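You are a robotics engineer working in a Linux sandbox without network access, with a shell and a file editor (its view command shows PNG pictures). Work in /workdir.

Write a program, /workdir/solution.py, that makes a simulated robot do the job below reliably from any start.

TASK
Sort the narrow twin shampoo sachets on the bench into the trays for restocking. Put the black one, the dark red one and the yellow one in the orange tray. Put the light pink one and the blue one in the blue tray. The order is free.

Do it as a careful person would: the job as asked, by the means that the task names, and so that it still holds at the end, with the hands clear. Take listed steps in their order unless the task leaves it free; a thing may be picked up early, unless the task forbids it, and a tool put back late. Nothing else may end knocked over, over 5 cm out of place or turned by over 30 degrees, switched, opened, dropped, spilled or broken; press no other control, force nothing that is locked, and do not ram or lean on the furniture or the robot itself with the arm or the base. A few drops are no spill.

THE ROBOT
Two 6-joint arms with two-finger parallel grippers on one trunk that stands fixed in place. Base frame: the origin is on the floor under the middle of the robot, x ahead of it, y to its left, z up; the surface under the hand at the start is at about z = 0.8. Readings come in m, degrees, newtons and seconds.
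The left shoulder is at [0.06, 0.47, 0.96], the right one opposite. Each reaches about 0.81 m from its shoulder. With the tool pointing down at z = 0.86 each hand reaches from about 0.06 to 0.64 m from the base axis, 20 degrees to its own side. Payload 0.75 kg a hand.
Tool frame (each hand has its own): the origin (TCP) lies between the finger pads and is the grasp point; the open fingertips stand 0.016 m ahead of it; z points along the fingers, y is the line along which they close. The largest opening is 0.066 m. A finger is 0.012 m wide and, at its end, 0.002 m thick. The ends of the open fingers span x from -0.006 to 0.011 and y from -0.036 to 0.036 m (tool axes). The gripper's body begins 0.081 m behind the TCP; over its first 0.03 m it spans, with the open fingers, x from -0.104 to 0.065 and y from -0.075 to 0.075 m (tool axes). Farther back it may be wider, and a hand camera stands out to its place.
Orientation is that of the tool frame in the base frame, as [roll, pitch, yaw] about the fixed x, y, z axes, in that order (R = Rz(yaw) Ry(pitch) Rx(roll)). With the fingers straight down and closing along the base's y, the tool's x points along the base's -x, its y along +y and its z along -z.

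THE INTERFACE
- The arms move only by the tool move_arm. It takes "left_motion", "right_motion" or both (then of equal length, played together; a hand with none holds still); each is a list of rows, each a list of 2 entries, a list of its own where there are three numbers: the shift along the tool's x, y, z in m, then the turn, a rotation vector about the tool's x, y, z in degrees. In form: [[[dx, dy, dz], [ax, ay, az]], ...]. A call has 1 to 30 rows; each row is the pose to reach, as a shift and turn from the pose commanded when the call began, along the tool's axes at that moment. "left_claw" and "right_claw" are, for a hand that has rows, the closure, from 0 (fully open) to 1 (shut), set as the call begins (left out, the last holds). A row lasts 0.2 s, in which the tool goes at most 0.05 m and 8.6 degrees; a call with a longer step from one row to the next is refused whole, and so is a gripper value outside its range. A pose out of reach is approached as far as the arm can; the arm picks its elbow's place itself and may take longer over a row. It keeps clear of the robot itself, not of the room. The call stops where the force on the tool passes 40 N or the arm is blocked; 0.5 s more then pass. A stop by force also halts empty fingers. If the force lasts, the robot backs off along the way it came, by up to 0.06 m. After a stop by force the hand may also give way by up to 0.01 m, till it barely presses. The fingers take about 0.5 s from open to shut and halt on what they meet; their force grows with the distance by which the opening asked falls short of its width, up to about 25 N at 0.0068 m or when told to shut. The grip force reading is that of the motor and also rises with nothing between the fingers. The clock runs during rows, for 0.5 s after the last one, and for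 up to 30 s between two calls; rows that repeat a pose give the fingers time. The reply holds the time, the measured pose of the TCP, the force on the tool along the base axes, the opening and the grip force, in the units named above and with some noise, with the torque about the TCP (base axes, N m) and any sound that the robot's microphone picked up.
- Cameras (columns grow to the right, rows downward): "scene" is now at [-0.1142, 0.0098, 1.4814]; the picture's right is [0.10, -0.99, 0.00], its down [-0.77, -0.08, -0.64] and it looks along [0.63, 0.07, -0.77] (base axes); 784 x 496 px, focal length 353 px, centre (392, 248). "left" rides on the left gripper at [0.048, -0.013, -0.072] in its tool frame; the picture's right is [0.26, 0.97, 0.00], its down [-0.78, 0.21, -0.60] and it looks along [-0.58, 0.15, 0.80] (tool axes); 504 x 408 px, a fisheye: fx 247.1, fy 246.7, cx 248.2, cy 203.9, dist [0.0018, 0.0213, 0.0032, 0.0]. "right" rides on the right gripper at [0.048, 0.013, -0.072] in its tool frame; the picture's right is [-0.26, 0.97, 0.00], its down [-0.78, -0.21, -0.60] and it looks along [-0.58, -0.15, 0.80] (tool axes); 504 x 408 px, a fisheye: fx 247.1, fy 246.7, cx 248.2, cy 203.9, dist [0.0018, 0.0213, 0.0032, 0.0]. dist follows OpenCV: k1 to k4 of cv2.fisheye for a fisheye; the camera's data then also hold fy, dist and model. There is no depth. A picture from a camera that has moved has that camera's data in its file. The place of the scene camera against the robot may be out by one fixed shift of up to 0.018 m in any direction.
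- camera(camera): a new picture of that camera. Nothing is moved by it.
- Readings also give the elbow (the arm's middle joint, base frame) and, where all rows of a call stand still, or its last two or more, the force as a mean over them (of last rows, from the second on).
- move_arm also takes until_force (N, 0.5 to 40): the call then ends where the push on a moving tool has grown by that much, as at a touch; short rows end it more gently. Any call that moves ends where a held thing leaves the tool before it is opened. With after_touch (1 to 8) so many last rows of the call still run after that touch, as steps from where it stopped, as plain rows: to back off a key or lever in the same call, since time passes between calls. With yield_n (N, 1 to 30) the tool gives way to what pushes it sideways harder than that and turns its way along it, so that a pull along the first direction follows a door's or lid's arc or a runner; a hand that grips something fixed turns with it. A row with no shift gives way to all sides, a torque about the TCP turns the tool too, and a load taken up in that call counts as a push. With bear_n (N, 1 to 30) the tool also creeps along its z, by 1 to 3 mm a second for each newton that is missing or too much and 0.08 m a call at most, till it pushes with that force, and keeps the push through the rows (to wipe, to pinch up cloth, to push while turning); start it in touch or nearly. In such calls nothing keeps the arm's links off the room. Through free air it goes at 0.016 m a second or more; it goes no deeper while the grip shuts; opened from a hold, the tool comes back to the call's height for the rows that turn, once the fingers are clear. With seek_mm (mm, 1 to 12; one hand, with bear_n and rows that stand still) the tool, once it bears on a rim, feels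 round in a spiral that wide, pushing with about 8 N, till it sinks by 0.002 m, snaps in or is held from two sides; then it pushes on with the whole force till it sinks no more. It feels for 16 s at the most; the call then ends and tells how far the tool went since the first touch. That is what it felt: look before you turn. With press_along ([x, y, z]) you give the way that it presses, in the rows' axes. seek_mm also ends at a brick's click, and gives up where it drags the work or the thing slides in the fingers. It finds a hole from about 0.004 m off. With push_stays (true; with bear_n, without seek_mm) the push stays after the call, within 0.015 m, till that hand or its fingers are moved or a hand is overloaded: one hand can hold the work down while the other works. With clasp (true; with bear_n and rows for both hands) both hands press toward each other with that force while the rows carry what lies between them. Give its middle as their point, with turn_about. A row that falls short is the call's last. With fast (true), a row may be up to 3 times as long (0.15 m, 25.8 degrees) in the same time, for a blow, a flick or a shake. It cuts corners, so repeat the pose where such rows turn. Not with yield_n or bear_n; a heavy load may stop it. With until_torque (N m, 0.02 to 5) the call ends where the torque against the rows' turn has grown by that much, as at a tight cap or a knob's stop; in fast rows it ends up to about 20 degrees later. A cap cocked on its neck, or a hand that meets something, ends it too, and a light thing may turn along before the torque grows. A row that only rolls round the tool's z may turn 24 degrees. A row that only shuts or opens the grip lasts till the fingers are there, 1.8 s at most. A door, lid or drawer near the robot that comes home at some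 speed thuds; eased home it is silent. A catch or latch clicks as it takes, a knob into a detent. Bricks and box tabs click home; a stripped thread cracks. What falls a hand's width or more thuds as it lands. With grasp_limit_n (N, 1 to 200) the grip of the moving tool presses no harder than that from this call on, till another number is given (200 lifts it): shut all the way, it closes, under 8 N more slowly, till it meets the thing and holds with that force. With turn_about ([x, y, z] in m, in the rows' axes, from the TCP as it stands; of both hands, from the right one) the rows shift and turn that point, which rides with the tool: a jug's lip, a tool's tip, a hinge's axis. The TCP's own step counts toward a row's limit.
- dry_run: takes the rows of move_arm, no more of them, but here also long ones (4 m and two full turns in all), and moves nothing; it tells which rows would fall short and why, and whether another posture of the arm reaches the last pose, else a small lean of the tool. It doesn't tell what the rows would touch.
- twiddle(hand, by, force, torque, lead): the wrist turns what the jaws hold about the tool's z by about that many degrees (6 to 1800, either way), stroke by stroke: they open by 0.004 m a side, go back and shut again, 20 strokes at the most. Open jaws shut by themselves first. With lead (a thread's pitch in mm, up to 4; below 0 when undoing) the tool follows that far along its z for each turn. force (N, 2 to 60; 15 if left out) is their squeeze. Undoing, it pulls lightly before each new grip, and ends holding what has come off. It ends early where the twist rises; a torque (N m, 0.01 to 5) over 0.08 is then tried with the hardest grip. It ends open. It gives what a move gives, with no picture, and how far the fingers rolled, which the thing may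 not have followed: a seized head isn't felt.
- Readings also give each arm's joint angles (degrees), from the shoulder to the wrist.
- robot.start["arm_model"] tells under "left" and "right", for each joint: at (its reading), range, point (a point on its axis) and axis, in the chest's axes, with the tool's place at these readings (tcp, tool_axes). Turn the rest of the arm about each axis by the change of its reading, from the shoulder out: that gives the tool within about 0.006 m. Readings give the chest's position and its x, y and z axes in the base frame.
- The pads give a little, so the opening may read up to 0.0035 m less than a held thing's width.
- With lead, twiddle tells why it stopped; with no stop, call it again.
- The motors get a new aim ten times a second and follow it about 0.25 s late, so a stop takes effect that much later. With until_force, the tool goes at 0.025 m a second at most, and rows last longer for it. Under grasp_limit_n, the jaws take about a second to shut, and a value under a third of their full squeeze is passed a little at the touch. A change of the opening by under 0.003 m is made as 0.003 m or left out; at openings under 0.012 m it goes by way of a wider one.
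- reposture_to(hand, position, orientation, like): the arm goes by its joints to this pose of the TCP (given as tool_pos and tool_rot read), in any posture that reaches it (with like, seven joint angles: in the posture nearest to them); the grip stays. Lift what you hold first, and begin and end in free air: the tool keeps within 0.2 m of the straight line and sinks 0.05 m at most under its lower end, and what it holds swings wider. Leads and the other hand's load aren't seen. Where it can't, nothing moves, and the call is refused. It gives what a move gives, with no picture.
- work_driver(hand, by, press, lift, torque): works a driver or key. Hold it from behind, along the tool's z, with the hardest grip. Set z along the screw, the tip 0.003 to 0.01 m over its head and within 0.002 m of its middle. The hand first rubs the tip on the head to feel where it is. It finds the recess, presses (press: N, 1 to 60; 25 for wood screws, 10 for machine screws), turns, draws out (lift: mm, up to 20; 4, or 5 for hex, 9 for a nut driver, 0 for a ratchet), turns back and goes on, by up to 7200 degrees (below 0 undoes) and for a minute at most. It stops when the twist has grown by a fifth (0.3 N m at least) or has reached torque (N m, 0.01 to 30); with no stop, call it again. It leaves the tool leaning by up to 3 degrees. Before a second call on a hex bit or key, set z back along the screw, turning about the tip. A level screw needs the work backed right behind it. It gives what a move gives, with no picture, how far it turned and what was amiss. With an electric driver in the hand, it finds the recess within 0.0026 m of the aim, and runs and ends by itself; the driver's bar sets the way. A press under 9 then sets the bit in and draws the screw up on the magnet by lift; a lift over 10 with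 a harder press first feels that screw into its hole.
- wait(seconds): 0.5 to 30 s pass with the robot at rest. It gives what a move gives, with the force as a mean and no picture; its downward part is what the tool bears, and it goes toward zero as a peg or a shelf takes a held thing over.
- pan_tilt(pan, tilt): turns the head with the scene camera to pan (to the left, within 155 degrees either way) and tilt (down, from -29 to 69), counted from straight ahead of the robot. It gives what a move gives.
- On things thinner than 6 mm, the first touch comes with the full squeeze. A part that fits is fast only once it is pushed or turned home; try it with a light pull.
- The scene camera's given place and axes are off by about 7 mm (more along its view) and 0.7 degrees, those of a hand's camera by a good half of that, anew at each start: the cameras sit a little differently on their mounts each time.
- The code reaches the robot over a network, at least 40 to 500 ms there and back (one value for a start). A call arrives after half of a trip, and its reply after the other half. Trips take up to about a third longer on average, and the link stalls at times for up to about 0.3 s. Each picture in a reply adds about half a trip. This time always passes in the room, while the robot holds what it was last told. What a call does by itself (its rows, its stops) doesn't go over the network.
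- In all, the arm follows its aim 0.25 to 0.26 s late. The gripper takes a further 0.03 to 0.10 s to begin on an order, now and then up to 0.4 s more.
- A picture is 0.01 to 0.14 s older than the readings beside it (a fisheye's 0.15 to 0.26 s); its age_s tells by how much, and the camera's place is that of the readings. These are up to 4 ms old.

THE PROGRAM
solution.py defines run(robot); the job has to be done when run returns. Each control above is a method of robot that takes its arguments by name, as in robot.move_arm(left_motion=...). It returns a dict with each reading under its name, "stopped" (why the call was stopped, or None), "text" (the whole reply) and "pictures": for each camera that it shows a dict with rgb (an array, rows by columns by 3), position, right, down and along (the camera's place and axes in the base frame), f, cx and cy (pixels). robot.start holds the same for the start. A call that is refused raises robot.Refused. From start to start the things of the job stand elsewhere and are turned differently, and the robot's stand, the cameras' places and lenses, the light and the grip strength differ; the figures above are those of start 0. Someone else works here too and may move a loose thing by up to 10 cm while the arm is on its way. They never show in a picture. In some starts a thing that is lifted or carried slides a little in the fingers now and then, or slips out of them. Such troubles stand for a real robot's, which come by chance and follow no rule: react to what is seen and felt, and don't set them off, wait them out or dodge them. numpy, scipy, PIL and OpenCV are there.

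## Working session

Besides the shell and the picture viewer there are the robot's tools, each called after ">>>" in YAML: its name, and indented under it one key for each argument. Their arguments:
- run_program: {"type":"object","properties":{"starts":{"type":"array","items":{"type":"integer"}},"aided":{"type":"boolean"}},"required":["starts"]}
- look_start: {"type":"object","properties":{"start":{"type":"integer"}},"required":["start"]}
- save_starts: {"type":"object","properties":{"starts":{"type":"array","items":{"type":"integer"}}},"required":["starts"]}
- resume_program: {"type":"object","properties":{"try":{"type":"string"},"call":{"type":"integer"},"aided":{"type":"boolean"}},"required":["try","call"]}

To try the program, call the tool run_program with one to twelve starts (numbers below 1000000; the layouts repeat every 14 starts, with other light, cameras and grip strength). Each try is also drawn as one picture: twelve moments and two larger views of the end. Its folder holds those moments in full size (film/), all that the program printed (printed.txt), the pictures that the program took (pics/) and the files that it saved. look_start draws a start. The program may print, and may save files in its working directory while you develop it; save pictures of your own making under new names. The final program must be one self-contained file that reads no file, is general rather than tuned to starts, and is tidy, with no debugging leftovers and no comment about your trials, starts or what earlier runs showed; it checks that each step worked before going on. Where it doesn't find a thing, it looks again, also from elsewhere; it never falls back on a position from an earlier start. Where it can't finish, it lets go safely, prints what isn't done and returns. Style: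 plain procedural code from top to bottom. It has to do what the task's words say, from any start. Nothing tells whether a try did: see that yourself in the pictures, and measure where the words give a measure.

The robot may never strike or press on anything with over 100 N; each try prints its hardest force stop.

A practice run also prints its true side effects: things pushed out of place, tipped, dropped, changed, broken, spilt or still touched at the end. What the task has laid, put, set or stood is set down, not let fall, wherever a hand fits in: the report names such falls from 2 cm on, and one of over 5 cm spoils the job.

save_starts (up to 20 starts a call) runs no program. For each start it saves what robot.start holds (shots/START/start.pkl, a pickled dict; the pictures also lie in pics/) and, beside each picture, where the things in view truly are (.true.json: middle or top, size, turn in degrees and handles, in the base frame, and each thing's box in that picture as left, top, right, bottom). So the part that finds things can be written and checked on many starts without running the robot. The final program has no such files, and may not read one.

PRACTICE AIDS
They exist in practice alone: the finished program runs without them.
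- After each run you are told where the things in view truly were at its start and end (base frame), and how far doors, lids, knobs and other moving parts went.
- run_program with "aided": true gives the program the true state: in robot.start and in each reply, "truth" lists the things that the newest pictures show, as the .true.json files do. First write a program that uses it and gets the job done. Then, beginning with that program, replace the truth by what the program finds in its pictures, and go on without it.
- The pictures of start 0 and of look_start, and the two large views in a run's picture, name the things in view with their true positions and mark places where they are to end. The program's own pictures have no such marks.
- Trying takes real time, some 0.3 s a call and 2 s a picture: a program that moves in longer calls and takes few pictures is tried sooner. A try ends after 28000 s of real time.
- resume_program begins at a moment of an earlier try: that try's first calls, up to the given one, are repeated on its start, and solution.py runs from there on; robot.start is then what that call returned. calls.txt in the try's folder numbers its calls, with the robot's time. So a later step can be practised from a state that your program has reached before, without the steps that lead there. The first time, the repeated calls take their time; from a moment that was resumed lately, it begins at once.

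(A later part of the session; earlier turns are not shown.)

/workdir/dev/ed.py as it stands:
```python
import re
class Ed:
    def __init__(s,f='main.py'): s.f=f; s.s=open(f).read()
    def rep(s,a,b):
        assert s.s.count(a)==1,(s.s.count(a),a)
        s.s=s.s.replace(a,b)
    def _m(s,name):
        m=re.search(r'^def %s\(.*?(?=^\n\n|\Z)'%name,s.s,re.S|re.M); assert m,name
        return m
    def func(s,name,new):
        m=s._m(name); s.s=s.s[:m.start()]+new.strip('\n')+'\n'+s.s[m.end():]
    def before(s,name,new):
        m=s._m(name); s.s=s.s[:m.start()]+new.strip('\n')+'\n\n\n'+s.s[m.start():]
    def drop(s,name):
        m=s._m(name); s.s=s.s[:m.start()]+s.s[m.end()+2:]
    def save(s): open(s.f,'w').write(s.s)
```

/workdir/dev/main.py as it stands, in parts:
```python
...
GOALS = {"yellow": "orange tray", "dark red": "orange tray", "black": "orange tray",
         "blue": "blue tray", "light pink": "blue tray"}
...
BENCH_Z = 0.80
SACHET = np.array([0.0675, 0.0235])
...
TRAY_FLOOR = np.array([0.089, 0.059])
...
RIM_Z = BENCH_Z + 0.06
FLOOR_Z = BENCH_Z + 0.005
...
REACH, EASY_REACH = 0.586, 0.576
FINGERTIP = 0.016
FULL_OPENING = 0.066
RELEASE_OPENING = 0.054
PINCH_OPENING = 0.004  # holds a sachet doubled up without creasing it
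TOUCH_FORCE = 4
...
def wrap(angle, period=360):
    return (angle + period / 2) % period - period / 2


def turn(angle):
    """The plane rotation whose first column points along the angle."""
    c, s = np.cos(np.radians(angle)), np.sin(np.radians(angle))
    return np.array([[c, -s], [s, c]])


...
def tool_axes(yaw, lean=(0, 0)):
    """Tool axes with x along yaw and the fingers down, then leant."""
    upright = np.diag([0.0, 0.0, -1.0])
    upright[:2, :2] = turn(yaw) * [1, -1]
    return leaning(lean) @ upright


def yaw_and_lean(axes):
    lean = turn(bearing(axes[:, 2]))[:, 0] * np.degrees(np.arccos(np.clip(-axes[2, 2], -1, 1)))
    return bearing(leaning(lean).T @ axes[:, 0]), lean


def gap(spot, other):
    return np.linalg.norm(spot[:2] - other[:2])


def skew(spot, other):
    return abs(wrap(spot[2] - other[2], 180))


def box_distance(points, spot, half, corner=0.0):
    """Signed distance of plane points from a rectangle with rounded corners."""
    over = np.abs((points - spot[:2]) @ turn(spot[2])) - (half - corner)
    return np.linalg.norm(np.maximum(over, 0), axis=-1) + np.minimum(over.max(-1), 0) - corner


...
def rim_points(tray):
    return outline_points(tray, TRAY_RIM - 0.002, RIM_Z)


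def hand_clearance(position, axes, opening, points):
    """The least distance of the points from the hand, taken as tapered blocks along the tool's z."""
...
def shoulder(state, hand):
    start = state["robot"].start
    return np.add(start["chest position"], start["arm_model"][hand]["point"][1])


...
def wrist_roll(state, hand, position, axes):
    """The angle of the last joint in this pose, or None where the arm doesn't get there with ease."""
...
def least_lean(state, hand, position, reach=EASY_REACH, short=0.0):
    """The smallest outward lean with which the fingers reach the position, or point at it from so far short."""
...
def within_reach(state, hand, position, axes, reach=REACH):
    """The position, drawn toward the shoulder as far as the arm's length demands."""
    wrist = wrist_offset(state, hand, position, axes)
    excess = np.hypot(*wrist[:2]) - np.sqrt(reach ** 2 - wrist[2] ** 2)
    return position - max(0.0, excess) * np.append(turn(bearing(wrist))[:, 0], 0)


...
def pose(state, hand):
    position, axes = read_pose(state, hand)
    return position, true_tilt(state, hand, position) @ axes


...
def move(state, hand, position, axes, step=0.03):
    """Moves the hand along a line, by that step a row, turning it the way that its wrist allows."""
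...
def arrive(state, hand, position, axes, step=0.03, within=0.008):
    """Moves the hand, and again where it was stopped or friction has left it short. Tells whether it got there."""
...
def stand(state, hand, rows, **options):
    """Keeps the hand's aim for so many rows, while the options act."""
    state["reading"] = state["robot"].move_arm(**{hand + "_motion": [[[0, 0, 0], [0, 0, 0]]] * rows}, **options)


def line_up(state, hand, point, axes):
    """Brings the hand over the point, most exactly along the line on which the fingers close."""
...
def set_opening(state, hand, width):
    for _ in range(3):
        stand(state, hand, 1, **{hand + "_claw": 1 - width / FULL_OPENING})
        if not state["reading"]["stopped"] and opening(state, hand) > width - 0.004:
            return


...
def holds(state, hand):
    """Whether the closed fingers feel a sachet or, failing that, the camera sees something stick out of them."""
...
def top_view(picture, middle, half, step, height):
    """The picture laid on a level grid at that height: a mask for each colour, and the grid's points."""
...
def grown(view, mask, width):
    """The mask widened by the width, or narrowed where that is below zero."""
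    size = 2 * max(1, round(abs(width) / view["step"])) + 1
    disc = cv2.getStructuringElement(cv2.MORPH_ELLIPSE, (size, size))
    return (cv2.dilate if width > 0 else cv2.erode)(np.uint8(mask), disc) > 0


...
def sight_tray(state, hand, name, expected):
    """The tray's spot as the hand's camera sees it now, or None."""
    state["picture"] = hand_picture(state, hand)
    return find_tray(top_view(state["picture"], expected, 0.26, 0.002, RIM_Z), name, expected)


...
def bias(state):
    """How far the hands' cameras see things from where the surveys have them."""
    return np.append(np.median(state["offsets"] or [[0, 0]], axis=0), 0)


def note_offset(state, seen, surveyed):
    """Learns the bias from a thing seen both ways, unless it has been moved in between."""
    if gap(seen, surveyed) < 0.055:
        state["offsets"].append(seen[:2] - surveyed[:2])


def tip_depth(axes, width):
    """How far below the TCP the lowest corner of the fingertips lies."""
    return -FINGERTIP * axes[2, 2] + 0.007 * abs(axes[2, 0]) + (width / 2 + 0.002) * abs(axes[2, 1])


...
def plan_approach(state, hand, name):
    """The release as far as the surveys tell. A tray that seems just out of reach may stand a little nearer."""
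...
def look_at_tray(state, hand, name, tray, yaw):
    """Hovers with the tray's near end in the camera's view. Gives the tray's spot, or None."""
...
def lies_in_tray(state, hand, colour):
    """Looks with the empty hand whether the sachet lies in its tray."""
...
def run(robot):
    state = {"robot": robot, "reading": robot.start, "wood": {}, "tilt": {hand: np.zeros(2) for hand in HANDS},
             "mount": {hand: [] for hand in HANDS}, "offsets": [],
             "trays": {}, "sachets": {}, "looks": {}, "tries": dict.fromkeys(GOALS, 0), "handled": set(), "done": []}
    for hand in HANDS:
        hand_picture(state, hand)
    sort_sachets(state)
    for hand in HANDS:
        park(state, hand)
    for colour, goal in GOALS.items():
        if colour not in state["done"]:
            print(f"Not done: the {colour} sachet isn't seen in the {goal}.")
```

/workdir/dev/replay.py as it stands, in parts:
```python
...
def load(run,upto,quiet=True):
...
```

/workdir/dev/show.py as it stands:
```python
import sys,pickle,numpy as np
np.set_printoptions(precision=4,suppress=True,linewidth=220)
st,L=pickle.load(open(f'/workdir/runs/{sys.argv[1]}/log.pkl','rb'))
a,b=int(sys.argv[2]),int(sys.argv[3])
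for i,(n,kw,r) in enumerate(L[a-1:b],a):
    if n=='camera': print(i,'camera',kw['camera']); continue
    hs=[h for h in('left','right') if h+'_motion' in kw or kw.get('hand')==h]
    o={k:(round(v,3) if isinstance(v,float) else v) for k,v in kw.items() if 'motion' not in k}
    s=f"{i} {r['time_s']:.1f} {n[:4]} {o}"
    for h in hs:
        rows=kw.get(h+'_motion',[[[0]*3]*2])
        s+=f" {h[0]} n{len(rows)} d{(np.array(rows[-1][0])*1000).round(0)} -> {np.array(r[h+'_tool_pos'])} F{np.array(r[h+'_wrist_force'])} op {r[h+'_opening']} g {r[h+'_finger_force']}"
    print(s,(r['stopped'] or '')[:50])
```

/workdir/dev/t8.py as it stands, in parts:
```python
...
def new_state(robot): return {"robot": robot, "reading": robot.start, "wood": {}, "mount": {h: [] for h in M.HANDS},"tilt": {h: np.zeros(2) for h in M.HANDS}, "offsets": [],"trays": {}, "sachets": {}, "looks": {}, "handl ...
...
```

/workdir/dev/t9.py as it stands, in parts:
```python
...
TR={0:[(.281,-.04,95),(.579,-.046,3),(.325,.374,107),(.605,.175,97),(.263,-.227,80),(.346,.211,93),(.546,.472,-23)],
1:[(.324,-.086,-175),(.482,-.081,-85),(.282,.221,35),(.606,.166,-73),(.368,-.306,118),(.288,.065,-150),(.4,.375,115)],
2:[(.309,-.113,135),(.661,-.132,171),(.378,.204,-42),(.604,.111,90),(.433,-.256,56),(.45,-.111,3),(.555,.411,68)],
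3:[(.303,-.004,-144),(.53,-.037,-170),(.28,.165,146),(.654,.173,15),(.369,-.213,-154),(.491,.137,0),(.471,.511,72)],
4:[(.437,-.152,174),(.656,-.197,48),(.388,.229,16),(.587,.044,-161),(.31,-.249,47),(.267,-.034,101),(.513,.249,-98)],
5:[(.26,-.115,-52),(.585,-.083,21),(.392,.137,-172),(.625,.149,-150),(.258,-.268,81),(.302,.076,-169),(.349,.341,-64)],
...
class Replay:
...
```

```bash
cd /workdir/dev; python show.py 012_start21 186 200; echo; python show.py 012_start18 33 40; echo; python show.py 012_start20 10 40
```

```text
186 camera right
187 321.3 move {} r n2 d[-3. -4. 16.] -> [0.2772 0.0226 0.8439] F[2.3 5.3 4.8] op 0.0658 g 0.0 
188 camera right
189 323.4 move {} r n2 d[-17.  -1.   0.] -> [0.283  0.0044 0.8233] F[ 9.9 22.8 -5.1] op 0.0658 g 0.0 
190 324.6 move {} r n2 d[2. 5. 0.] -> [0.2849 0.0079 0.8232] F[ 9.2 21.2 -4.9] op 0.0658 g 0.1 
191 325.8 move {} r n2 d[-0.  1. -3.] -> [0.2869 0.009  0.826 ] F[ 9.4 22.4 -4.4] op 0.0658 g 0.0 
192 327.6 move {'bear_n': 4, 'press_along': [-0.0018153679066202967, -0.007041472426891782, 0.9999735607031941]} r n5 d[0 0 0] -> [0.2891 0.0128 0.8256] F[3.5 9.6 1.6] op 0.0658 g 0.1 
193 camera right
194 329.8 move {} r n2 d[-0.  0. -3.] -> [0.2892 0.0124 0.8254] F[ 1.5  4.9 -1.6] op 0.0658 g 0.0 
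195 331.7 move {'right_claw': 0.939} r n1 d[0 0 0] -> [0.2899 0.0122 0.8253] F[ 3.2  7.5 -1. ] op 0.0037 g 0.1 
196 333.7 move {} r n6 d[   0.   13. -124.] -> [0.2891 0.0104 0.9352] F[-0.7 -0.9 -9.4] op 0.0037 g 0.2 
197 334.9 move {} r n2 d[  1.   3. -15.] -> [0.2899 0.0129 0.9498] F[ 0.7  2.5 -7.3] op 0.0037 g 0.1 
198 camera right
199 camera right
200 338.5 move {} r n9 d[-199.  104.   -8.] -> [ 0.4875 -0.0907  0.9894] F[-19.5 -17.7  -7.6] op 0.0037 g 0.0 

33 47.0 move {} r n7 d[30.  9. 46.] -> [ 0.6567 -0.2147  0.8668] F[-25.6 -11.   -1.2] op 0.0043 g 1.4 
34 48.5 move {} r n5 d[ 5.  3. 31.] -> [ 0.661  -0.2119  0.835 ] F[-25.  -11.1   1.7] op 0.0043 g 1.5 
35 49.7 move {'right_claw': 0.182} r n1 d[0 0 0] -> [ 0.6622 -0.2114  0.8351] F[-33.1 -14.5  -0.8] op 0.054 g 0.1 
36 50.9 move {} r n3 d[0 0 0] -> [ 0.6623 -0.2112  0.8352] F[-30.2 -13.8   0.1] op 0.054 g 0.0 
37 52.0 move {} r n4 d[-28.  -4. -80.] -> [ 0.6556 -0.2117  0.8435] F[-31.9 -12.5  -0.3] op 0.054 g 0.1 stopped in row 3 (right hand): the force on the to
38 53.3 move {} r n4 d[-31.  -7. -70.] -> [ 0.6594 -0.2108  0.8936] F[34.  13.4  0.1] op 0.054 g 0.2 
39 54.3 move {} r n2 d[-12.  -1. -23.] -> [ 0.6593 -0.2074  0.9184] F[23.9 10.  -1.9] op 0.054 g 0.0 
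40 55.3 move {'right_claw': 0.0} r n1 d[0 0 0] -> [ 0.6592 -0.2073  0.9187] F[22.5  9.6 -1.8] op 0.0659 g 0.0 

10 20.1 move {} l n2 d[6. 3. 5.] -> [0.4461 0.3632 0.8551] F[ 3.2 -0.5  6. ] op 0.066 g 0.0 
11 camera left
12 22.2 move {} l n2 d[ 3. -6.  9.] -> [0.4405 0.3572 0.8427] F[-14.    6.5   0.1] op 0.066 g 0.2 
13 camera left
14 24.0 move {} l n2 d[-20.  -4.  -0.] -> [0.46   0.3564 0.8416] F[-10.2   1.8   2.6] op 0.066 g 0.1 
15 25.3 move {} l n3 d[-1. -0. 16.] -> [0.465  0.3567 0.8292] F[ 2.3 -2.   6.6] op 0.066 g 0.0 
16 27.0 move {'bear_n': 4, 'press_along': [0.0073963211347453164, 0.004375865097768272, 0.9999630724373364]} l n5 d[0 0 0] -> [0.4643 0.3574 0.8183] F[ 2.3 -1.7  5.3] op 0.066 g 0.0 
17 28.7 move {'bear_n': 4, 'press_along': [0.005620501368302679, 0.004376526492169208, 0.9999746276682384]} l n5 d[0 0 0] -> [0.4649 0.3577 0.816 ] F[ 5.2 -2.8 14.5] op 0.066 g 0.1 
18 30.4 move {'bear_n': 4, 'press_along': [0.008968219936724059, 0.006128051100602119, 0.9999410072703667]} l n5 d[0 0 0] -> [0.4648 0.3577 0.8161] F[ 3.4 -1.5  9.7] op 0.066 g 0.1 
19 camera left
20 32.0 move {} l n2 d[-0.  0. -5.] -> [0.4647 0.3577 0.8161] F[ 1.1 -0.3  0.1] op 0.0656 g 0.1 
21 34.0 move {'left_claw': 0.939} l n1 d[0 0 0] -> [0.4636 0.3577 0.8158] F[ 2.4 -0.8  1.7] op 0.0041 g 2.4 
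22 35.9 move {} l n6 d[  -0.    7. -134.] -> [0.4595 0.3592 0.9336] F[-0.8 -0.2 -9.5] op 0.0039 g 2.4 
23 37.0 move {} l n2 d[ -3.  -1. -17.] -> [0.4623 0.3575 0.9513] F[ 1.5 -0.4 -8.2] op 0.0039 g 2.2 
24 39.5 move {} l n9 d[ -19. -203.  -18.] -> [0.5246 0.1654 0.9764] F[-15.6  12.   -2. ] op 0.0039 g 2.7 
25 40.6 move {} l n2 d[ 7. -1. 16.] -> [0.5263 0.1602 0.9634] F[-5.5  2.4  3.1] op 0.0039 g 2.4 
26 camera left
27 42.8 move {} l n5 d[-67. -18.  80.] -> [0.6101 0.1157 0.914 ] F[-15.8  10.9   0.5] op 0.0039 g 1.7 
28 camera left
29 44.3 move {} l n2 d[-2. -4.  1.] -> [0.6138 0.1127 0.915 ] F[-24.8  18.   -3.7] op 0.0039 g 2.3 
30 45.4 move {} l n2 d[ 2. -3. -1.] -> [0.612  0.1099 0.9149] F[1.7 0.  3.3] op 0.0039 g 2.1 
31 47.3 move {} l n6 d[28.  7. 40.] -> [0.6065 0.1135 0.8701] F[-10.1   7.1   1.1] op 0.0039 g 1.4 
32 49.2 move {} l n6 d[ 9.  1. 33.] -> [0.6088 0.1106 0.8359] F[-16.1  10.8   3. ] op 0.0039 g 2.2 
33 50.4 move {'left_claw': 0.182} l n1 d[0 0 0] -> [0.6088 0.1112 0.8335] F[-26.2  20.   -0.2] op 0.0541 g 0.1 
34 51.7 move {} l n3 d[0 0 0] -> [0.6089 0.1111 0.8336] F[-23.2  16.6   0.1] op 0.0541 g 0.0 
35 53.2 move {} l n4 d[-32.  -2. -80.] -> [0.6079 0.1135 0.8944] F[ 28.  -21.4  -0.1] op 0.0541 g 0.0 
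36 54.3 move {} l n2 d[-14.  -1. -22.] -> [0.6101 0.115  0.9189] F[ 24.8 -18.4  -0.1] op 0.0541 g 0.1 
37 55.4 move {'left_claw': 0.0} l n1 d[0 0 0] -> [0.6105 0.1155 0.9199] F[ 29.1 -19.9   0.5] op 0.066 g 0.0 
38 57.1 move {} l n5 d[ 66.  15. -83.] -> [0.5289 0.1612 0.9615] F[ 18.7 -12.2  -0.4] op 0.066 g 0.1 
39 camera left
40 61.7 move {} l n17 d[ 273.  202. -322.] -> [0.2133 0.4741 1.1342] F[ 2.9 -2.8 -8.9] op 0.066 g 0.1 
```

```bash
cd /workdir/dev; cp main.py main_v4.py; cat > /tmp/ed1.py <<'EOF'
from ed import Ed
e=Ed()
e.rep('''FLOOR_Z = BENCH_Z + 0.005
''','''FLOOR_Z = BENCH_Z + 0.005
LANE = 0.028  # from a tray's middle line to that of a sachet that lies along its wall
''')
e.rep("RELEASE_OPENING = 0.054","RELEASE_OPENING = 0.052")
e.func('feel_down','''
def feel_down(state, hand, expected):
    """Lets the hand sink till its fingertips bear lightly on something. Tells whether they do.

    A halt well above the expected height may be the joints' friction, so it has to last.
    """
    halts = 0
    for _ in range(10):
        before, axes = pose(state, hand)
        stand(state, hand, 5, bear_n=TOUCH_FORCE, press_along=(-axes[2]).tolist())
        height = pose(state, hand)[0][2]
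        halts = halts + 1 if before[2] - height < 0.0015 else 0
        if halts > (height > expected + 0.004):
            return True
    return False
''')
e.rep("touched = feel_down(state, hand)","touched = feel_down(state, hand, position[2])")
e.func('area_in_tray','''
def area_on_floor(picture, spot, half, looks):
    """How much with one of these looks lies on a rectangle of a tray's floor, counted in sachets."""
    view = top_view(picture, spot, 0.14, 0.002, FLOOR_Z + 0.01)
    inside = box_distance(view["points"], spot, half) < 0.005
    coloured = grown(view, grown(view, np.any([view[look] for look in looks], axis=0), -0.002), 0.002)
    return (coloured & inside).sum() * view["step"] ** 2 / (4 * SACHET.prod())
''')
e.func('plan_release','''
def across_tray(tray, toward):
    """The unit vector across the tray that points more or less that way. It is zero where no way is given."""
    across = turn(tray[2])[:, 1]
    return across * np.sign(across @ toward)


def plan_release(state, hand, name, tray, overhang=0.0):
    """Where the hand best lets go in the tray, as (cost, position, axes), or None.

    The held sachet's middle lies by the overhang along the tool's x. Where one side of the tray
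    has been cleared, it goes there.
    """
    rim = rim_points(tray)
    side = across_tray(tray, state["cleared"].get(name, np.zeros(2)))
    pile = sum(GOALS[colour] == name for colour in state["done"]) - side.any()
    floor = FLOOR_Z + 0.010 + 0.007 * max(0, pile)
    shifts = (0, -0.008, 0.008, -0.016, 0.016)
    extra_leans = (0, 8, 16) if side.any() else (0,)
    best = None
    for along, across, askew, flip, extra in product(shifts, shifts, (0, -10, 10), (0, 180), extra_leans):
        yaw = tray[2] + askew + flip
        shift = turn(tray[2]) @ [along, across]
        point = tray[:2] + LANE * side + shift - overhang * turn(yaw)[:, 0]
        slack = (TRAY_FLOOR - np.abs((LANE * side + shift) @ turn(tray[2])) - np.abs(turn(askew)) @ SACHET).min()
        lean = least_lean(state, hand, np.append(point, floor + 0.03), REACH) + extra * side
        axes = tool_axes(yaw, lean)
        for rise in (0, 0.006, 0.012, 0.02, 0.03):
            position = np.append(point, floor + rise + tip_depth(axes, RELEASE_OPENING))
            cost = (600 * (position[2] - floor - FINGERTIP) + 100 * np.linalg.norm(shift) + 0.1 * abs(askew)
                    + np.interp(np.linalg.norm(lean), [0, 36, 90], [0, 3.6, 200]) + 1500 * max(0, 0.006 - slack)
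                    + 600 * max(0, -shift @ side))
            if best is not None and cost > best[0]:
                break
            reached = within_reach(state, hand, position, axes)
            roll = wrist_roll(state, hand, reached, axes)
            if roll is None or np.linalg.norm(reached - position) > 0.008:
                break
            room = min(hand_clearance(position + [0, 0, up], axes, RELEASE_OPENING, rim) for up in (0, 0.025))
            cost += 0.03 * abs(roll) + 1500 * max(0, 0.01 - room)
            if room > -0.003 and (best is None or cost < best[0]):
                best = (cost, position, axes)
    return best


def plan_sweep(state, hand, tray, side):
    """How the shut fingers go down by the wall on that side and sweep across, as (stroke, position, axes), or None."""
    rim = rim_points(tray)
    strokes = np.arange(0, 0.063, 0.004)
    plans = []
    for along, flip in product((0, -0.015, 0.015), (0, 180)):
        tips = tray[:2] + (TRAY_FLOOR[1] - 0.009) * side + along * turn(tray[2])[:, 0]
        lean = least_lean(state, hand, np.append(tips, FLOOR_Z + 0.03))
        axes = tool_axes(tray[2] + flip, lean + max(0, 18 - lean @ side) * side)
        position = np.append(tips, FLOOR_Z) - FINGERTIP * axes[:, 2]
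        roll = wrist_roll(state, hand, position, axes)
        room = [hand_clearance(position - np.append(stroke * side, 0), axes, 0, rim) for stroke in strokes]
        stroke = strokes[np.minimum.accumulate(room) > 0.006].max(initial=0)
        if roll is not None and stroke > 0.035:
            plans.append((stroke - 0.5 * abs(along) - 0.0001 * abs(roll), stroke, position, axes))
    return max(plans, key=lambda plan: plan[0])[1:] if plans else None
''')
e.rep("plan = plan_release(state, hand, tray + doubt * inward)","plan = plan_release(state, hand, name, tray + doubt * inward)")
e.func('place','''
def hover_over(state, hand, name, tray, position, axes):
    """Lines the hand up high over a pose in the tray and looks again. Gives the pose's position, put right, or None."""
    above = np.append(position[:2], RIM_Z + 0.06)
    yaw, lean = yaw_and_lean(axes)
    above_axes = tool_axes(yaw, lean + least_lean(state, hand, above) - least_lean(state, hand, position, REACH))
    arrive(state, hand, above, above_axes)
    close = sight_tray(state, hand, name, tray)  # from here only its long sides show
    print("  close", None if close is None else close.round(4))
    sideways = turn(tray[2])[:, 1]
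    drift = 0.0 if close is None else (close - tray)[:2] @ sideways
    if abs(drift) > 0.015:
        return None
    position = position + np.append(drift * sideways, 0)
    line_up(state, hand, position[:2], above_axes)
    return position


def place(state, hand, name):
    """Carries the held sachet into the tray and lets go there. Tells whether it did."""
    tray = state["trays"][name] + bias(state)
    plan = plan_approach(state, hand, name)
    for _ in range(5):
        if plan is None or not holds(state, hand):
            return False
        expected, tray = tray, look_at_tray(state, hand, name, tray, yaw_and_lean(plan[2])[0])
        print("  tray", None if tray is None else tray.round(4))
        if tray is None or not holds(state, hand):
            return False
        note_offset(state, tray, state["trays"][name])
        plan = plan_release(state, hand, name, tray, state["overhang"])
        if plan is None or gap(tray, expected) > 0.03 or skew(tray, expected) > 10:
            continue
        axes = plan[2]
        position = hover_over(state, hand, name, tray, plan[1], axes)
        if position is None:
            continue

        above, above_axes = pose(state, hand)
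        move(state, hand, position + [0, 0, 0.03], axes, 0.01)
        arrive(state, hand, position, axes, 0.008, 0.004)
        miss = pose(state, hand)[0] - position
        print("  release", round(plan[0], 1), position.round(4), miss.round(4), np.round(yaw_and_lean(axes)[1]), state["reading"][hand + "_finger_force"])
        down = np.linalg.norm(miss) < 0.015
        if down:
            set_opening(state, hand, RELEASE_OPENING)
            stand(state, hand, 3)
        arrive(state, hand, above, above_axes)
        if down:
            return True
    return False
''')
e.func('lies_in_tray','''
def look_into_tray(state, hand, name):
    """Opens the empty hand and looks with it into the tray. Gives the tray's spot, or None."""
    plan = plan_approach(state, hand, name)
    if plan is None:
        return None
    set_opening(state, hand, FULL_OPENING)
    return look_at_tray(state, hand, name, state["trays"][name] + bias(state), yaw_and_lean(plan[2])[0])


def sweep(state, hand, name, tray, side):
    """Pushes what lies in the tray away from that side, with the shut fingertips just off the floor."""
    plan = plan_sweep(state, hand, tray, side)
    if plan is None:
        return
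    stroke, position, axes = plan
    position = hover_over(state, hand, name, tray, position, axes)
    if position is None:
        return
    set_opening(state, hand, PINCH_OPENING)
    above, above_axes = pose(state, hand)
    move(state, hand, position + [0, 0, 0.04], axes, 0.01)
    arrive(state, hand, position + [0, 0, 0.012], axes, 0.008, 0.004)
    if feel_down(state, hand, position[2]):
        position[2] = pose(state, hand)[0][2] + 0.003
        print("  sweep", round(stroke, 3), position.round(4), (pose(state, hand)[0] - position).round(4), np.round(yaw_and_lean(axes)[1]))
        for _ in range(5):
            if pose(state, hand)[0][2] < position[2] - 0.0015:
                move(state, hand, np.append(pose(state, hand)[0][:2], position[2] + 0.001), axes)
        for part in (1 / 3, 2 / 3, 1):
            move(state, hand, position - np.append(part * stroke * side, 0), axes, 0.007)
    arrive(state, hand, np.append(pose(state, hand)[0][:2], above[2]), above_axes)


def clear_far_side(state, hand, name, tray):
    """Moves the tray's first sachet to the near wall, so that no more than two have to lie on each other."""
    side = across_tray(tray, tray[:2] - shoulder(state, hand)[:2])
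    for attempt in range(3):
        lane = tray + np.append((LANE + 0.005) * side, 0)
        area = area_on_floor(state["picture"], lane, [TRAY_FLOOR[0], 0.02], [*GOALS, "back"])
        print("  far side", round(area, 2))
        if area < 0.12:
            state["cleared"][name] = side
            return
        if attempt < 2:
            sweep(state, hand, name, tray, side)
            tray = look_into_tray(state, hand, name)
            if tray is None:
                return
            side = across_tray(tray, side)


def check_and_tidy(state, hand, colour):
    """Counts the sachet as done if it is seen in its tray, and makes room there if two more are to come."""
    name = GOALS[colour]
    tray = look_into_tray(state, hand, name)
    if tray is not None:
        print("  in tray", {look: round(float(area_on_floor(state["picture"], tray, TRAY_FLOOR, [look])), 2) for look in [*GOALS, "back"]})
    if tray is not None and area_on_floor(state["picture"], tray, TRAY_FLOOR, [colour, "back"]) > 0.2:
        state["done"].append(colour)
        if sum(goal == name and other not in state["done"] for other, goal in GOALS.items()) >= 2:
            clear_far_side(state, hand, name, tray)
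''')
e.rep('''            elif lies_in_tray(state, hand, colour):
                state["done"].append(colour)
''','''            else:
                check_and_tidy(state, hand, colour)
''')
e.rep('''"handled": set(), "done": []}''','''"handled": set(), "done": [], "cleared": {}}''')
e.save()
EOF
PYTHONPATH=. python /tmp/ed1.py; sed -i 's/"handled": set(), "done": \[\]}/"handled": set(), "done": [], "cleared": {}, "tries": dict.fromkeys(M.GOALS,0)}/' t8.py
cat > t24.py <<'EOF'
import pickle,numpy as np,time
import main as M
from t8 import new_state
from t9 import Replay,TR
np.set_printoptions(precision=3,suppress=True,linewidth=200)
st,L=pickle.load(open('../runs/010_start18/log.pkl','rb'))
S=new_state(Replay(st))
T=[np.array(TR[k][3],float) for k in TR]+[np.array([x,y,a],float) for x,y in((0.64,0),(0.66,0.1)) for a in (0,40,90,130)]
def desc(p,h,tray,side):
    if p is None: return 'none'
    y,l=M.yaw_and_lean(p[2]); d=p[1][:2]-tray[:2]
    return 'c %.3g z %.3f u %.0f v %.0f lean %.0f/%.0f roll %.0f room %.0f'%(p[0],p[1][2],1000*d@M.turn(tray[2])[:,0],1000*d@side,l@M.turn(y)[:,0],l@side,M.wrist_roll(S,h,M.within_reach(S,h,p[1],p[2]),p[2]),1000*M.hand_clearance(p[1],p[2],M.RELEASE_OPENING,M.rim_points(tray)))
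for tray in T:
    S['cleared']={}; S['done']=[]
    P={h:M.plan_release(S,h,'orange tray',tray) for h in M.HANDS}
    h=min(P,key=lambda h:P[h][0] if P[h] else 999); side=M.across_tray(tray,tray[:2]-M.shoulder(S,h)[:2])
    print(tray,h,desc(P[h],h,tray,side))
    print('     sweep',desc(M.plan_sweep(S,h,tray,side),h,tray,side))
    S['cleared']={'orange tray':side}; S['done']=['black']
    for g in M.HANDS:
        t0=time.time(); p=M.plan_release(S,g,'orange tray',tray); print('     lane',g,desc(p,g,tray,side),'%.1fs'%(time.time()-t0))
EOF
python t24.py
```

```text
[ 0.605  0.175 97.   ] left c 5.75 z 0.836 u 0 v 0 lean -7/9 roll -55 room 12
     sweep none
     lane left c 11.3 z 0.842 u -0 v 28 lean -10/23 roll -51 room 10 0.0s
     lane right none 0.1s
[  0.606   0.166 -73.   ] left c 5.61 z 0.836 u 0 v 0 lean -9/9 roll -44 room 12
     sweep none
     lane left c 11.5 z 0.841 u 0 v 28 lean -13/21 roll -40 room 9 0.0s
     lane right none 0.1s
[ 0.604  0.111 90.   ] left c 10.3 z 0.840 u 8 v 8 lean -11/18 roll -58 room 13
     sweep none
     lane left c 12.1 z 0.842 u 0 v 28 lean -15/23 roll -58 room 10 0.0s
     lane right none 0.1s
[ 0.654  0.173 15.   ] left c 9.86 z 0.839 u -8 v 8 lean -18/16 roll 43 room 14
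     sweep none
     lane left c 14.2 z 0.841 u 0 v 28 lean -22/21 roll 43 room 7 0.0s
     lane right none 0.1s
[   0.587    0.044 -161.   ] left c 14.8 z 0.843 u 16 v 16 lean -15/26 roll 60 room 11
     sweep none
     lane left c 21 z 0.856 u 8 v 28 lean -17/30 roll 60 room 10 0.1s
     lane right c 55.5 z 0.869 u 16 v 28 lean -36/-16 roll -24 room -1 0.2s
[   0.625    0.149 -150.   ] left c 10.3 z 0.840 u -0 v 8 lean -11/19 roll 60 room 12
     sweep none
     lane left c 12.1 z 0.842 u -0 v 28 lean -13/24 roll 61 room 10 0.0s
     lane right none 0.1s
[  0.618   0.123 176.   ] left c 6.91 z 0.837 u 0 v 0 lean -20/10 roll 28 room 10
     sweep none
     lane left c 13.1 z 0.838 u 0 v 20 lean -22/12 roll 29 room 10 0.0s
     lane right none 0.1s
[  0.561  -0.107 165.   ] right c 5.48 z 0.836 u 0 v 0 lean -7/9 roll -51 room 12
     sweep none
     lane left c 113 z 0.874 u 16 v 20 lean -36/-28 roll 43 room -2 0.2s
     lane right c 11.1 z 0.841 u -0 v 28 lean -11/22 roll -48 room 9 0.0s
[  0.591   0.058 -83.   ] left c 10.9 z 0.841 u -8 v 8 lean -18/19 roll -46 room 11
     sweep none
     lane left c 15.6 z 0.841 u -16 v 28 lean -20/22 roll -48 room 8 0.0s
     lane right none 0.1s
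[  0.527   0.079 -90.   ] left c 4.48 z 0.835 u 0 v 0 lean -5/6 roll -50 room 14
     sweep none
     lane left c 11.6 z 0.836 u 0 v 20 lean -8/10 roll -51 room 11 0.0s
     lane right c 55.6 z 0.863 u 16 v 12 lean -31/28 roll 42 room 12 0.1s
[   0.639    0.179 -116.   ] left c 11.2 z 0.840 u -0 v 8 lean -0/22 roll -89 room 11
     sweep none
     lane left c 12.2 z 0.842 u 0 v 28 lean -0/28 roll -89 room 12 0.0s
     lane right none 0.1s
[ 0.571  0.158 -7.   ] left c 2.23 z 0.833 u 0 v 0 lean -5/2 roll 24 room 17
     sweep none
     lane left c 10.3 z 0.840 u 0 v 28 lean -8/20 roll 15 room 9 0.1s
     lane right none 0.1s
[0.64 0.   0.  ] left c 76 z 0.872 u -16 v -16 lean 34/28 roll -141 room 2
     sweep none
     lane left c 103 z 0.873 u -16 v 12 lean -39/33 roll 41 room 7 0.1s
     lane right c 68.6 z 0.872 u -16 v 28 lean -32/-25 roll -38 room -2 0.2s
[ 0.64  0.   40.  ] right c 66.1 z 0.861 u -16 v -8 lean -46/0 roll 0 room 7
     sweep none
     lane left none 0.1s
     lane right c 75 z 0.862 u -16 v 20 lean -47/2 roll 3 room 6 0.2s
[ 0.64  0.   90.  ] left c 76.8 z 0.875 u 16 v -16 lean -28/34 roll -51 room 1
     sweep none
     lane left c 111 z 0.876 u 16 v 12 lean -32/42 roll -53 room 7 0.1s
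     lane right c 112 z 0.876 u -16 v 12 lean -32/42 roll 53 room 7 0.1s
[  0.64   0.   130.  ] left c 67.5 z 0.865 u 16 v -8 lean -45/8 roll -11 room 7
     sweep none
     lane left c 83.2 z 0.866 u 16 v 28 lean -48/11 roll -13 room 4 0.1s
     lane right none 0.1s
[0.66 0.1  0.  ] left c 19.2 z 0.852 u -8 v 8 lean -31/19 roll 33 room 11
     sweep none
     lane left c 27.2 z 0.853 u -16 v 20 lean -30/20 roll 34 room 9 0.1s
     lane right none 0.1s
[ 0.66  0.1  40.  ] left c 32.5 z 0.874 u -0 v -8 lean -11/33 roll 71 room 12
     sweep none
     lane left c 50.6 z 0.858 u -16 v 12 lean -11/38 roll 73 room 7 0.1s
     lane right none 0.1s
[ 0.66  0.1  90.  ] left c 28.4 z 0.865 u 8 v -0 lean -13/31 roll -69 room 10
     sweep none
     lane left c 40.8 z 0.857 u 16 v 12 lean -19/33 roll -60 room 9 0.1s
     lane right none 0.1s
[  0.66   0.1  130.  ] left c 16.8 z 0.849 u 16 v 0 lean -30/10 roll -19 room 11
     sweep none
     lane left c 23.3 z 0.843 u 16 v 20 lean 32/12 roll 160 room 10 0.1s
     lane right none 0.1s
```

```bash
cd /workdir/dev; cp main.py main_sweep.py; cat > /tmp/ed2.py <<'EOF'
from ed import Ed
e=Ed()
e.rep("LANE = 0.028  #","LANE = 0.032  #")
e.rep("RELEASE_OPENING = 0.052\n","RELEASE_OPENING = 0.034  # lets a doubled sachet go\nCLEAR_OPENING = 0.052  # is wider than a flat one\n")
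for f in ('across_tray','plan_sweep','sweep','clear_far_side','look_into_tray','check_and_tidy'): e.drop(f)
e.func('plan_release','''
def plan_release(state, hand, name, tray, overhang=0.0):
    """Where the hand best lets go in the tray, as (cost, position, axes), or None.

    The first sachet goes along the nearer wall and later ones along the other, since a pile of three slithers.
    The held one's middle lies by the overhang along the tool's x.
    """
    rim = rim_points(tray)
    lengthwise, side = turn(tray[2]).T
    count = sum(GOALS[colour] == name for colour in state["done"])
    toward_first = shoulder(state, state["first hand"][name] if count else hand)[:2] - tray[:2]
    side = side * np.copysign(1, side @ toward_first) * (-1 if count else 1)
    floor = FLOOR_Z + 0.010 + 0.005 * count
    best = None
    for across, along, askew, flip, extra_lean in product(np.arange(LANE, -0.021, -0.004), (0, -0.008, 0.008, -0.016, 0.016),
                                                          (0, -10, 10), (0, 180), (0, 6, 12)):
        yaw = tray[2] + askew + flip
        point = tray[:2] + along * lengthwise + across * side - overhang * turn(yaw)[:, 0]
        slack = (TRAY_FLOOR - np.abs([along, across]) - np.abs(turn(askew)) @ SACHET).min()
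        cost = 500 * (LANE - across) + 100 * abs(along) + 0.3 * abs(askew) + 1500 * max(0, 0.003 - slack)
        if best is not None and cost > best[0]:
            continue
        lean = least_lean(state, hand, np.append(point, floor + 0.02), REACH, -0.012) + extra_lean * side
        axes = tool_axes(yaw, lean)
        cost += np.interp(np.linalg.norm(lean), [0, 36, 90], [0, 3.6, 200])
        for rise in (0, 0.006, 0.012, 0.02, 0.03):
            position = np.append(point - 0.012 * axes[:2, 2], floor + rise + tip_depth(axes, RELEASE_OPENING))
            reached = within_reach(state, hand, position, axes)
            roll = wrist_roll(state, hand, reached, axes)
            if roll is None or np.linalg.norm(reached - position) > 0.006:
                break
            room = min(hand_clearance(position + [0, 0, up], axes, width, rim)
                       for up, width in ((0, RELEASE_OPENING), (0.02, CLEAR_OPENING)))
            total = cost + 600 * (position[2] - floor - FINGERTIP) + 0.03 * abs(roll) + 1500 * max(0, 0.007 - room)
            if room > -0.003 and (best is None or total < best[0]):
                best = (total, position, axes)
            if room > 0.007:
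                break
    return best
''')
e.rep("lengthwise, side = turn(tray[2]).T","lengthwise, side = turn(tray[2]).T")
e.rep("least_lean(state, hand, np.append(point, floor + 0.02), REACH, -0.012)","least_lean(state, hand, np.append(point, floor + 0.02), REACH, 0.012)")
e.func('area_on_floor','''
def area_in_tray(picture, tray, looks):
    """How much with one of these looks lies in the tray, counted in sachets."""
    view = top_view(picture, tray, 0.14, 0.002, FLOOR_Z + 0.01)
    inside = box_distance(view["points"], tray, TRAY_FLOOR) < 0.005
    coloured = grown(view, grown(view, np.any([view[look] for look in looks], axis=0), -0.002), 0.002)
    return (coloured & inside).sum() * view["step"] ** 2 / (4 * SACHET.prod())
''')
e.before('next_job','''
def lies_in_tray(state, hand, colour):
    """Looks with the empty hand whether the sachet lies in its tray."""
    name = GOALS[colour]
    plan = plan_approach(state, hand, name)
    if plan is None:
        return False
    set_opening(state, hand, FULL_OPENING)
    tray = look_at_tray(state, hand, name, state["trays"][name] + bias(state), yaw_and_lean(plan[2])[0])
    if tray is None:
        return False
    print("  in tray", {look: round(float(area_in_tray(state["picture"], tray, [look])), 2) for look in [*GOALS, "back"]})
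    return area_in_tray(state["picture"], tray, [colour, "back"]) > 0.2
''')
e.rep('''            else:
                check_and_tidy(state, hand, colour)
''','''            elif lies_in_tray(state, hand, colour):
                state["done"].append(colour)
                state["first hand"].setdefault(GOALS[colour], hand)
''')
e.rep('''"done": [], "cleared": {}}''','''"done": [], "first hand": {}}''')
e.rep('''            stand(state, hand, 3)
        arrive(state, hand, above, above_axes)
''','''            stand(state, hand, 2)
            arrive(state, hand, position + [0, 0, 0.022], axes, 0.01)
            set_opening(state, hand, CLEAR_OPENING)
        arrive(state, hand, above, above_axes)
''')
e.save()
EOF
PYTHONPATH=. python /tmp/ed2.py; sed -i 's/"cleared": {}/"first hand": {}/' t8.py
cat > t24.py <<'EOF'
import pickle,numpy as np,time,sys
import main as M
from t8 import new_state
from t9 import Replay,TR
np.set_printoptions(precision=3,suppress=True,linewidth=200)
st,L=pickle.load(open('../runs/010_start18/log.pkl','rb'))
S=new_state(Replay(st))
T=[np.array(TR[k][i],float) for i in (3,1) for k in TR]+[np.array([x,y,a],float) for x,y in((0.64,0),(0.66,0.1)) for a in (0,40,90,130)]
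def desc(p,h,tray,side):
    if p is None: return 'none'
    y,l=M.yaw_and_lean(p[2]); d=p[1][:2]+0.012*p[2][:2,2]-tray[:2]
    return 'c %3.0f z %.3f u %3.0f v %3.0f lean %3.0f/%3.0f sk %3.0f roll %4.0f room %2.0f'%(p[0],p[1][2],1000*d@M.turn(tray[2])[:,0],1000*d@side,l@M.turn(y)[:,0],l@side,M.wrap(y-tray[2],180),M.wrist_roll(S,h,M.within_reach(S,h,p[1],p[2]),p[2]),1000*M.hand_clearance(p[1],p[2],M.RELEASE_OPENING,M.rim_points(tray)))
for tray in T:
    S['done']=[]; t0=time.time()
    P={h:M.plan_release(S,h,'orange tray',tray) for h in M.HANDS}
    h=min(P,key=lambda h:P[h][0] if P[h] else 999); side=M.turn(tray[2])[:,1]; side=side*np.sign(side@(tray[:2]-M.shoulder(S,h)[:2]))
    S['first hand']={'orange tray':h}; S['done']=['black']
    print('%5.2f %5.2f %4.0f'%tuple(tray),h[0],desc(P[h],h,tray,side),' | ',desc(M.plan_release(S,h,'orange tray',tray),h,tray,side),'%.1fs'%(time.time()-t0))
EOF
python t24.py
```

```text
 0.60  0.17   97 l c  10 z 0.833 u   8 v -20 lean  -3/  4 sk   0 roll  -54 room  7  |  c   7 z 0.841 u   0 v  32 lean -10/ 15 sk   0 roll  -56 room 14 0.4s
 0.61  0.17  -73 l c  10 z 0.833 u -16 v -20 lean  -4/  4 sk   0 roll  -44 room  7  |  c   6 z 0.841 u  -0 v  32 lean -13/ 13 sk   0 roll  -46 room 12 0.4s
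 0.60  0.11   90 l c  20 z 0.836 u  16 v  -8 lean  -8/ 13 sk   0 roll  -57 room  7  |  c   9 z 0.843 u   0 v  32 lean -14/ 23 sk   0 roll  -58 room 12 0.7s
 0.65  0.17   15 l c  20 z 0.836 u -16 v  -8 lean -13/ 12 sk  -0 roll   42 room  8  |  c   8 z 0.843 u  -0 v  32 lean -21/ 20 sk   0 roll   44 room 11 0.7s
 0.59  0.04 -161 l c  26 z 0.838 u  16 v  -0 lean -12/ 21 sk   0 roll   59 room  7  |  c  13 z 0.844 u  16 v  28 lean -16/ 27 sk   0 roll   60 room  7 1.7s
 0.62  0.15 -150 l c  19 z 0.841 u  16 v -16 lean  -6/ 11 sk   0 roll   60 room  7  |  c   9 z 0.843 u  -0 v  32 lean -13/ 23 sk   0 roll   61 room 13 0.6s
 0.62  0.12  176 l c  16 z 0.835 u   8 v -12 lean -15/  8 sk   0 roll   27 room  7  |  c   7 z 0.841 u  -0 v  32 lean -22/ 13 sk   0 roll   30 room 10 0.5s
 0.56 -0.11  165 r c  10 z 0.833 u   8 v -20 lean  -3/  4 sk   0 roll  -50 room  7  |  c   6 z 0.841 u   0 v  32 lean -11/ 14 sk   0 roll  -53 room 13 0.6s
 0.59  0.06  -83 l c  22 z 0.837 u  -8 v  -4 lean -16/ 16 sk   0 roll  -45 room  8  |  c  10 z 0.843 u  -8 v  32 lean -20/ 22 sk   0 roll  -48 room  8 1.4s
 0.53  0.08  -90 l c   8 z 0.831 u -16 v -24 lean  -0/  0 sk   0 roll  -50 room  7  |  c   6 z 0.840 u   0 v  32 lean  -9/ 12 sk   0 roll  -52 room 11 1.0s
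 0.64  0.18 -116 l c  20 z 0.847 u  -0 v -20 lean  -0/ 13 sk   0 roll  -89 room  7  |  c  10 z 0.843 u  -0 v  32 lean  -0/ 28 sk   0 roll  -89 room 15 0.7s
 0.57  0.16   -7 l c   6 z 0.833 u -16 v -28 lean   0/ -6 sk   0 roll   25 room 10  |  c   5 z 0.838 u   0 v  28 lean  -8/  4 sk   0 roll   27 room  9 0.3s
 0.58 -0.05    3 r c  19 z 0.836 u  -8 v  -8 lean -17/ 13 sk  -0 roll  -36 room  7  |  c   8 z 0.843 u   0 v  32 lean -24/ 19 sk   0 roll  -38 room 11 1.5s
 0.48 -0.08  -85 r c   5 z 0.833 u  -0 v -28 lean   0/ -6 sk   0 roll   53 room 10  |  c   5 z 0.840 u  -0 v  32 lean  -3/ 11 sk   0 roll   52 room 11 0.7s
 0.66 -0.13  171 r c  23 z 0.837 u  16 v  -4 lean -20/ 16 sk   0 roll  -39 room  7  |  c  12 z 0.843 u  16 v  32 lean -25/ 22 sk   0 roll  -41 room  6 1.0s
 0.53 -0.04 -170 r c  13 z 0.834 u  16 v -16 lean  -9/  5 sk   0 roll  -32 room  7  |  c   6 z 0.841 u   0 v  32 lean -17/ 12 sk   0 roll  -35 room 10 1.0s
 0.66 -0.20   48 r c  15 z 0.835 u   0 v -12 lean -18/  7 sk   0 roll   22 room  8  |  c   7 z 0.842 u   0 v  32 lean -22/ 17 sk   0 roll   20 room 14 0.5s
 0.58 -0.08   21 r c   9 z 0.833 u -16 v -24 lean -13/ -3 sk   0 roll  -17 room  8  |  c   6 z 0.841 u  -0 v  32 lean -21/ 13 sk   0 roll  -13 room 11 0.7s
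 0.66 -0.08   14 r c  21 z 0.834 u -16 v -16 lean -31/  4 sk  -0 roll  -24 room  3  |  c  20 z 0.841 u -16 v  32 lean  35/ 14 sk   0 roll  158 room  9 1.4s
 0.60 -0.35   -7 r c   4 z 0.833 u   0 v -28 lean   0/ -6 sk   0 roll  -21 room 10  |  c   4 z 0.840 u   0 v  32 lean   0/ 12 sk   0 roll  -15 room 13 0.3s
 0.63 -0.18 -177 r c  12 z 0.833 u  16 v -20 lean  -9/  4 sk   0 roll  -23 room  6  |  c   6 z 0.842 u  -0 v  32 lean -18/ 15 sk   0 roll  -22 room 13 0.4s
 0.67 -0.17   91 r c  28 z 0.867 u  -0 v -28 lean  -9/ 18 sk  -0 roll   64 room  8  |  c  15 z 0.844 u  -8 v  24 lean -13/ 30 sk  -0 roll   66 room  8 1.3s
 0.59 -0.07  -14 r c  22 z 0.837 u   0 v  -4 lean -14/ 17 sk   0 roll  -51 room  7  |  c   9 z 0.844 u  -0 v  32 lean -18/ 24 sk   0 roll  -53 room  8 1.2s
 0.61 -0.07  -96 r c  26 z 0.838 u  16 v   0 lean -17/ 20 sk  -0 roll   49 room  8  |  c  15 z 0.850 u  16 v  32 lean -21/ 26 sk  -0 roll   51 room  8 1.5s
 0.64  0.00    0 l c  47 z 0.868 u -16 v -32 lean -30/ 23 sk   0 roll   38 room -1  |  c  70 z 0.873 u -16 v -20 lean -31/ 25 sk   0 roll   39 room  7 2.4s
 0.64  0.00   40 l c  47 z 0.870 u -16 v -32 lean   7/ 36 sk   0 roll -100 room -1  |  c  76 z 0.875 u -16 v -20 lean   7/ 40 sk   0 roll -100 room  7 2.6s
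 0.64  0.00   90 l c  46 z 0.869 u  16 v -32 lean  24/ 28 sk   0 roll  130 room -0  |  c  72 z 0.875 u  16 v -20 lean -25/ 31 sk   0 roll  -51 room  6 2.2s
 0.64  0.00  130 l c  43 z 0.844 u  16 v -20 lean -41/  1 sk   0 roll  -18 room  4  |  c  56 z 0.859 u  16 v  32 lean -45/ 11 sk   0 roll  -14 room  9 2.6s
 0.66  0.10    0 l c  27 z 0.837 u -16 v  -8 lean -25/ 15 sk   0 roll   32 room  3  |  c  14 z 0.849 u -16 v  32 lean -30/ 21 sk   0 roll   35 room  7 1.2s
 0.66  0.10   40 l c  32 z 0.869 u   0 v -24 lean  -9/ 26 sk  -0 roll   71 room  7  |  c  28 z 0.851 u -16 v   8 lean -10/ 34 sk   0 roll   73 room  7 2.5s
 0.66  0.10   90 l c  31 z 0.869 u  -0 v -24 lean -15/ 24 sk   0 roll  -57 room  7  |  c  22 z 0.845 u  16 v  12 lean -18/ 31 sk   0 roll  -60 room  9 2.2s
 0.66  0.10  130 l c  15 z 0.833 u  16 v -16 lean -27/  3 sk   0 roll  -23 room  7  |  c  12 z 0.847 u  16 v  32 lean -31/ 12 sk   0 roll  -21 room  9 0.8s
```

```bash
cd /workdir/dev; cat > t25.py <<'EOF'
import pickle,numpy as np,time,sys
import main as M
from itertools import product
from t8 import new_state
from t9 import Replay,TR
st,L=pickle.load(open('../runs/010_start18/log.pkl','rb'))
S=new_state(Replay(st))
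for k in TR:
    tray=np.array(TR[k][3],float); h='right' if k==7 else 'left'
    u,side=M.turn(tray[2]).T; side=side*np.sign(side@(tray[:2]-M.shoulder(S,h)[:2])); rim=M.rim_points(tray)
    out=[]
    for rise in (0,0.006,0.012,0.018,0.024,0.03):
        best=None
        for v in np.arange(-0.032,0.02,0.002):
            for al,flip in product((0,-0.016,0.016),(0,180)):
                pt=tray[:2]+al*u+v*side; floor=M.FLOOR_Z+0.01
                lean=M.least_lean(S,h,np.append(pt,floor+0.02),M.REACH,0.012); ax=M.tool_axes(tray[2]+flip,lean)
                p=np.append(pt-0.012*ax[:2,2],floor+rise+M.tip_depth(ax,M.RELEASE_OPENING))
                if M.wrist_roll(S,h,M.within_reach(S,h,p,ax),ax) is not None and M.hand_clearance(p,ax,M.RELEASE_OPENING,rim)>0.007: best=(v,p[2]); break
            if best: break
        out.append('%4.0f@%.3f'%(1000*best[0],best[1]) if best else 'none')
    print(k,*out)
EOF
python t25.py
```

```text
0  -20@0.832  -24@0.838  -28@0.844  -30@0.850  -32@0.856  -32@0.862
1  -20@0.833  -22@0.839  -26@0.844  -30@0.850  -32@0.857  -32@0.863
2   -8@0.836  -14@0.841  -20@0.847  -24@0.853  -30@0.858  -32@0.865
3   -8@0.836  -12@0.842  -18@0.847  -24@0.853  -28@0.860  -32@0.865
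4    0@0.838   -2@0.844  -12@0.849  -18@0.855  -26@0.860  -30@0.867
5   -8@0.836  -14@0.841  -20@0.847  -26@0.852  -30@0.858  -32@0.865
6  -12@0.834  -18@0.840  -22@0.846  -26@0.852  -30@0.858  -32@0.865
7  -20@0.832  -24@0.838  -28@0.844  -30@0.850  -32@0.856  -32@0.862
8   -6@0.837   -8@0.842  -16@0.848  -22@0.854  -28@0.860  -32@0.865
9  -24@0.831  -26@0.837  -28@0.844  -30@0.850  -32@0.855  -32@0.861
10   -4@0.836  -12@0.841  -18@0.847  -24@0.853  -28@0.858  -32@0.864
11  -24@0.831  -26@0.837  -28@0.844  -30@0.849  -32@0.855  -32@0.861
```

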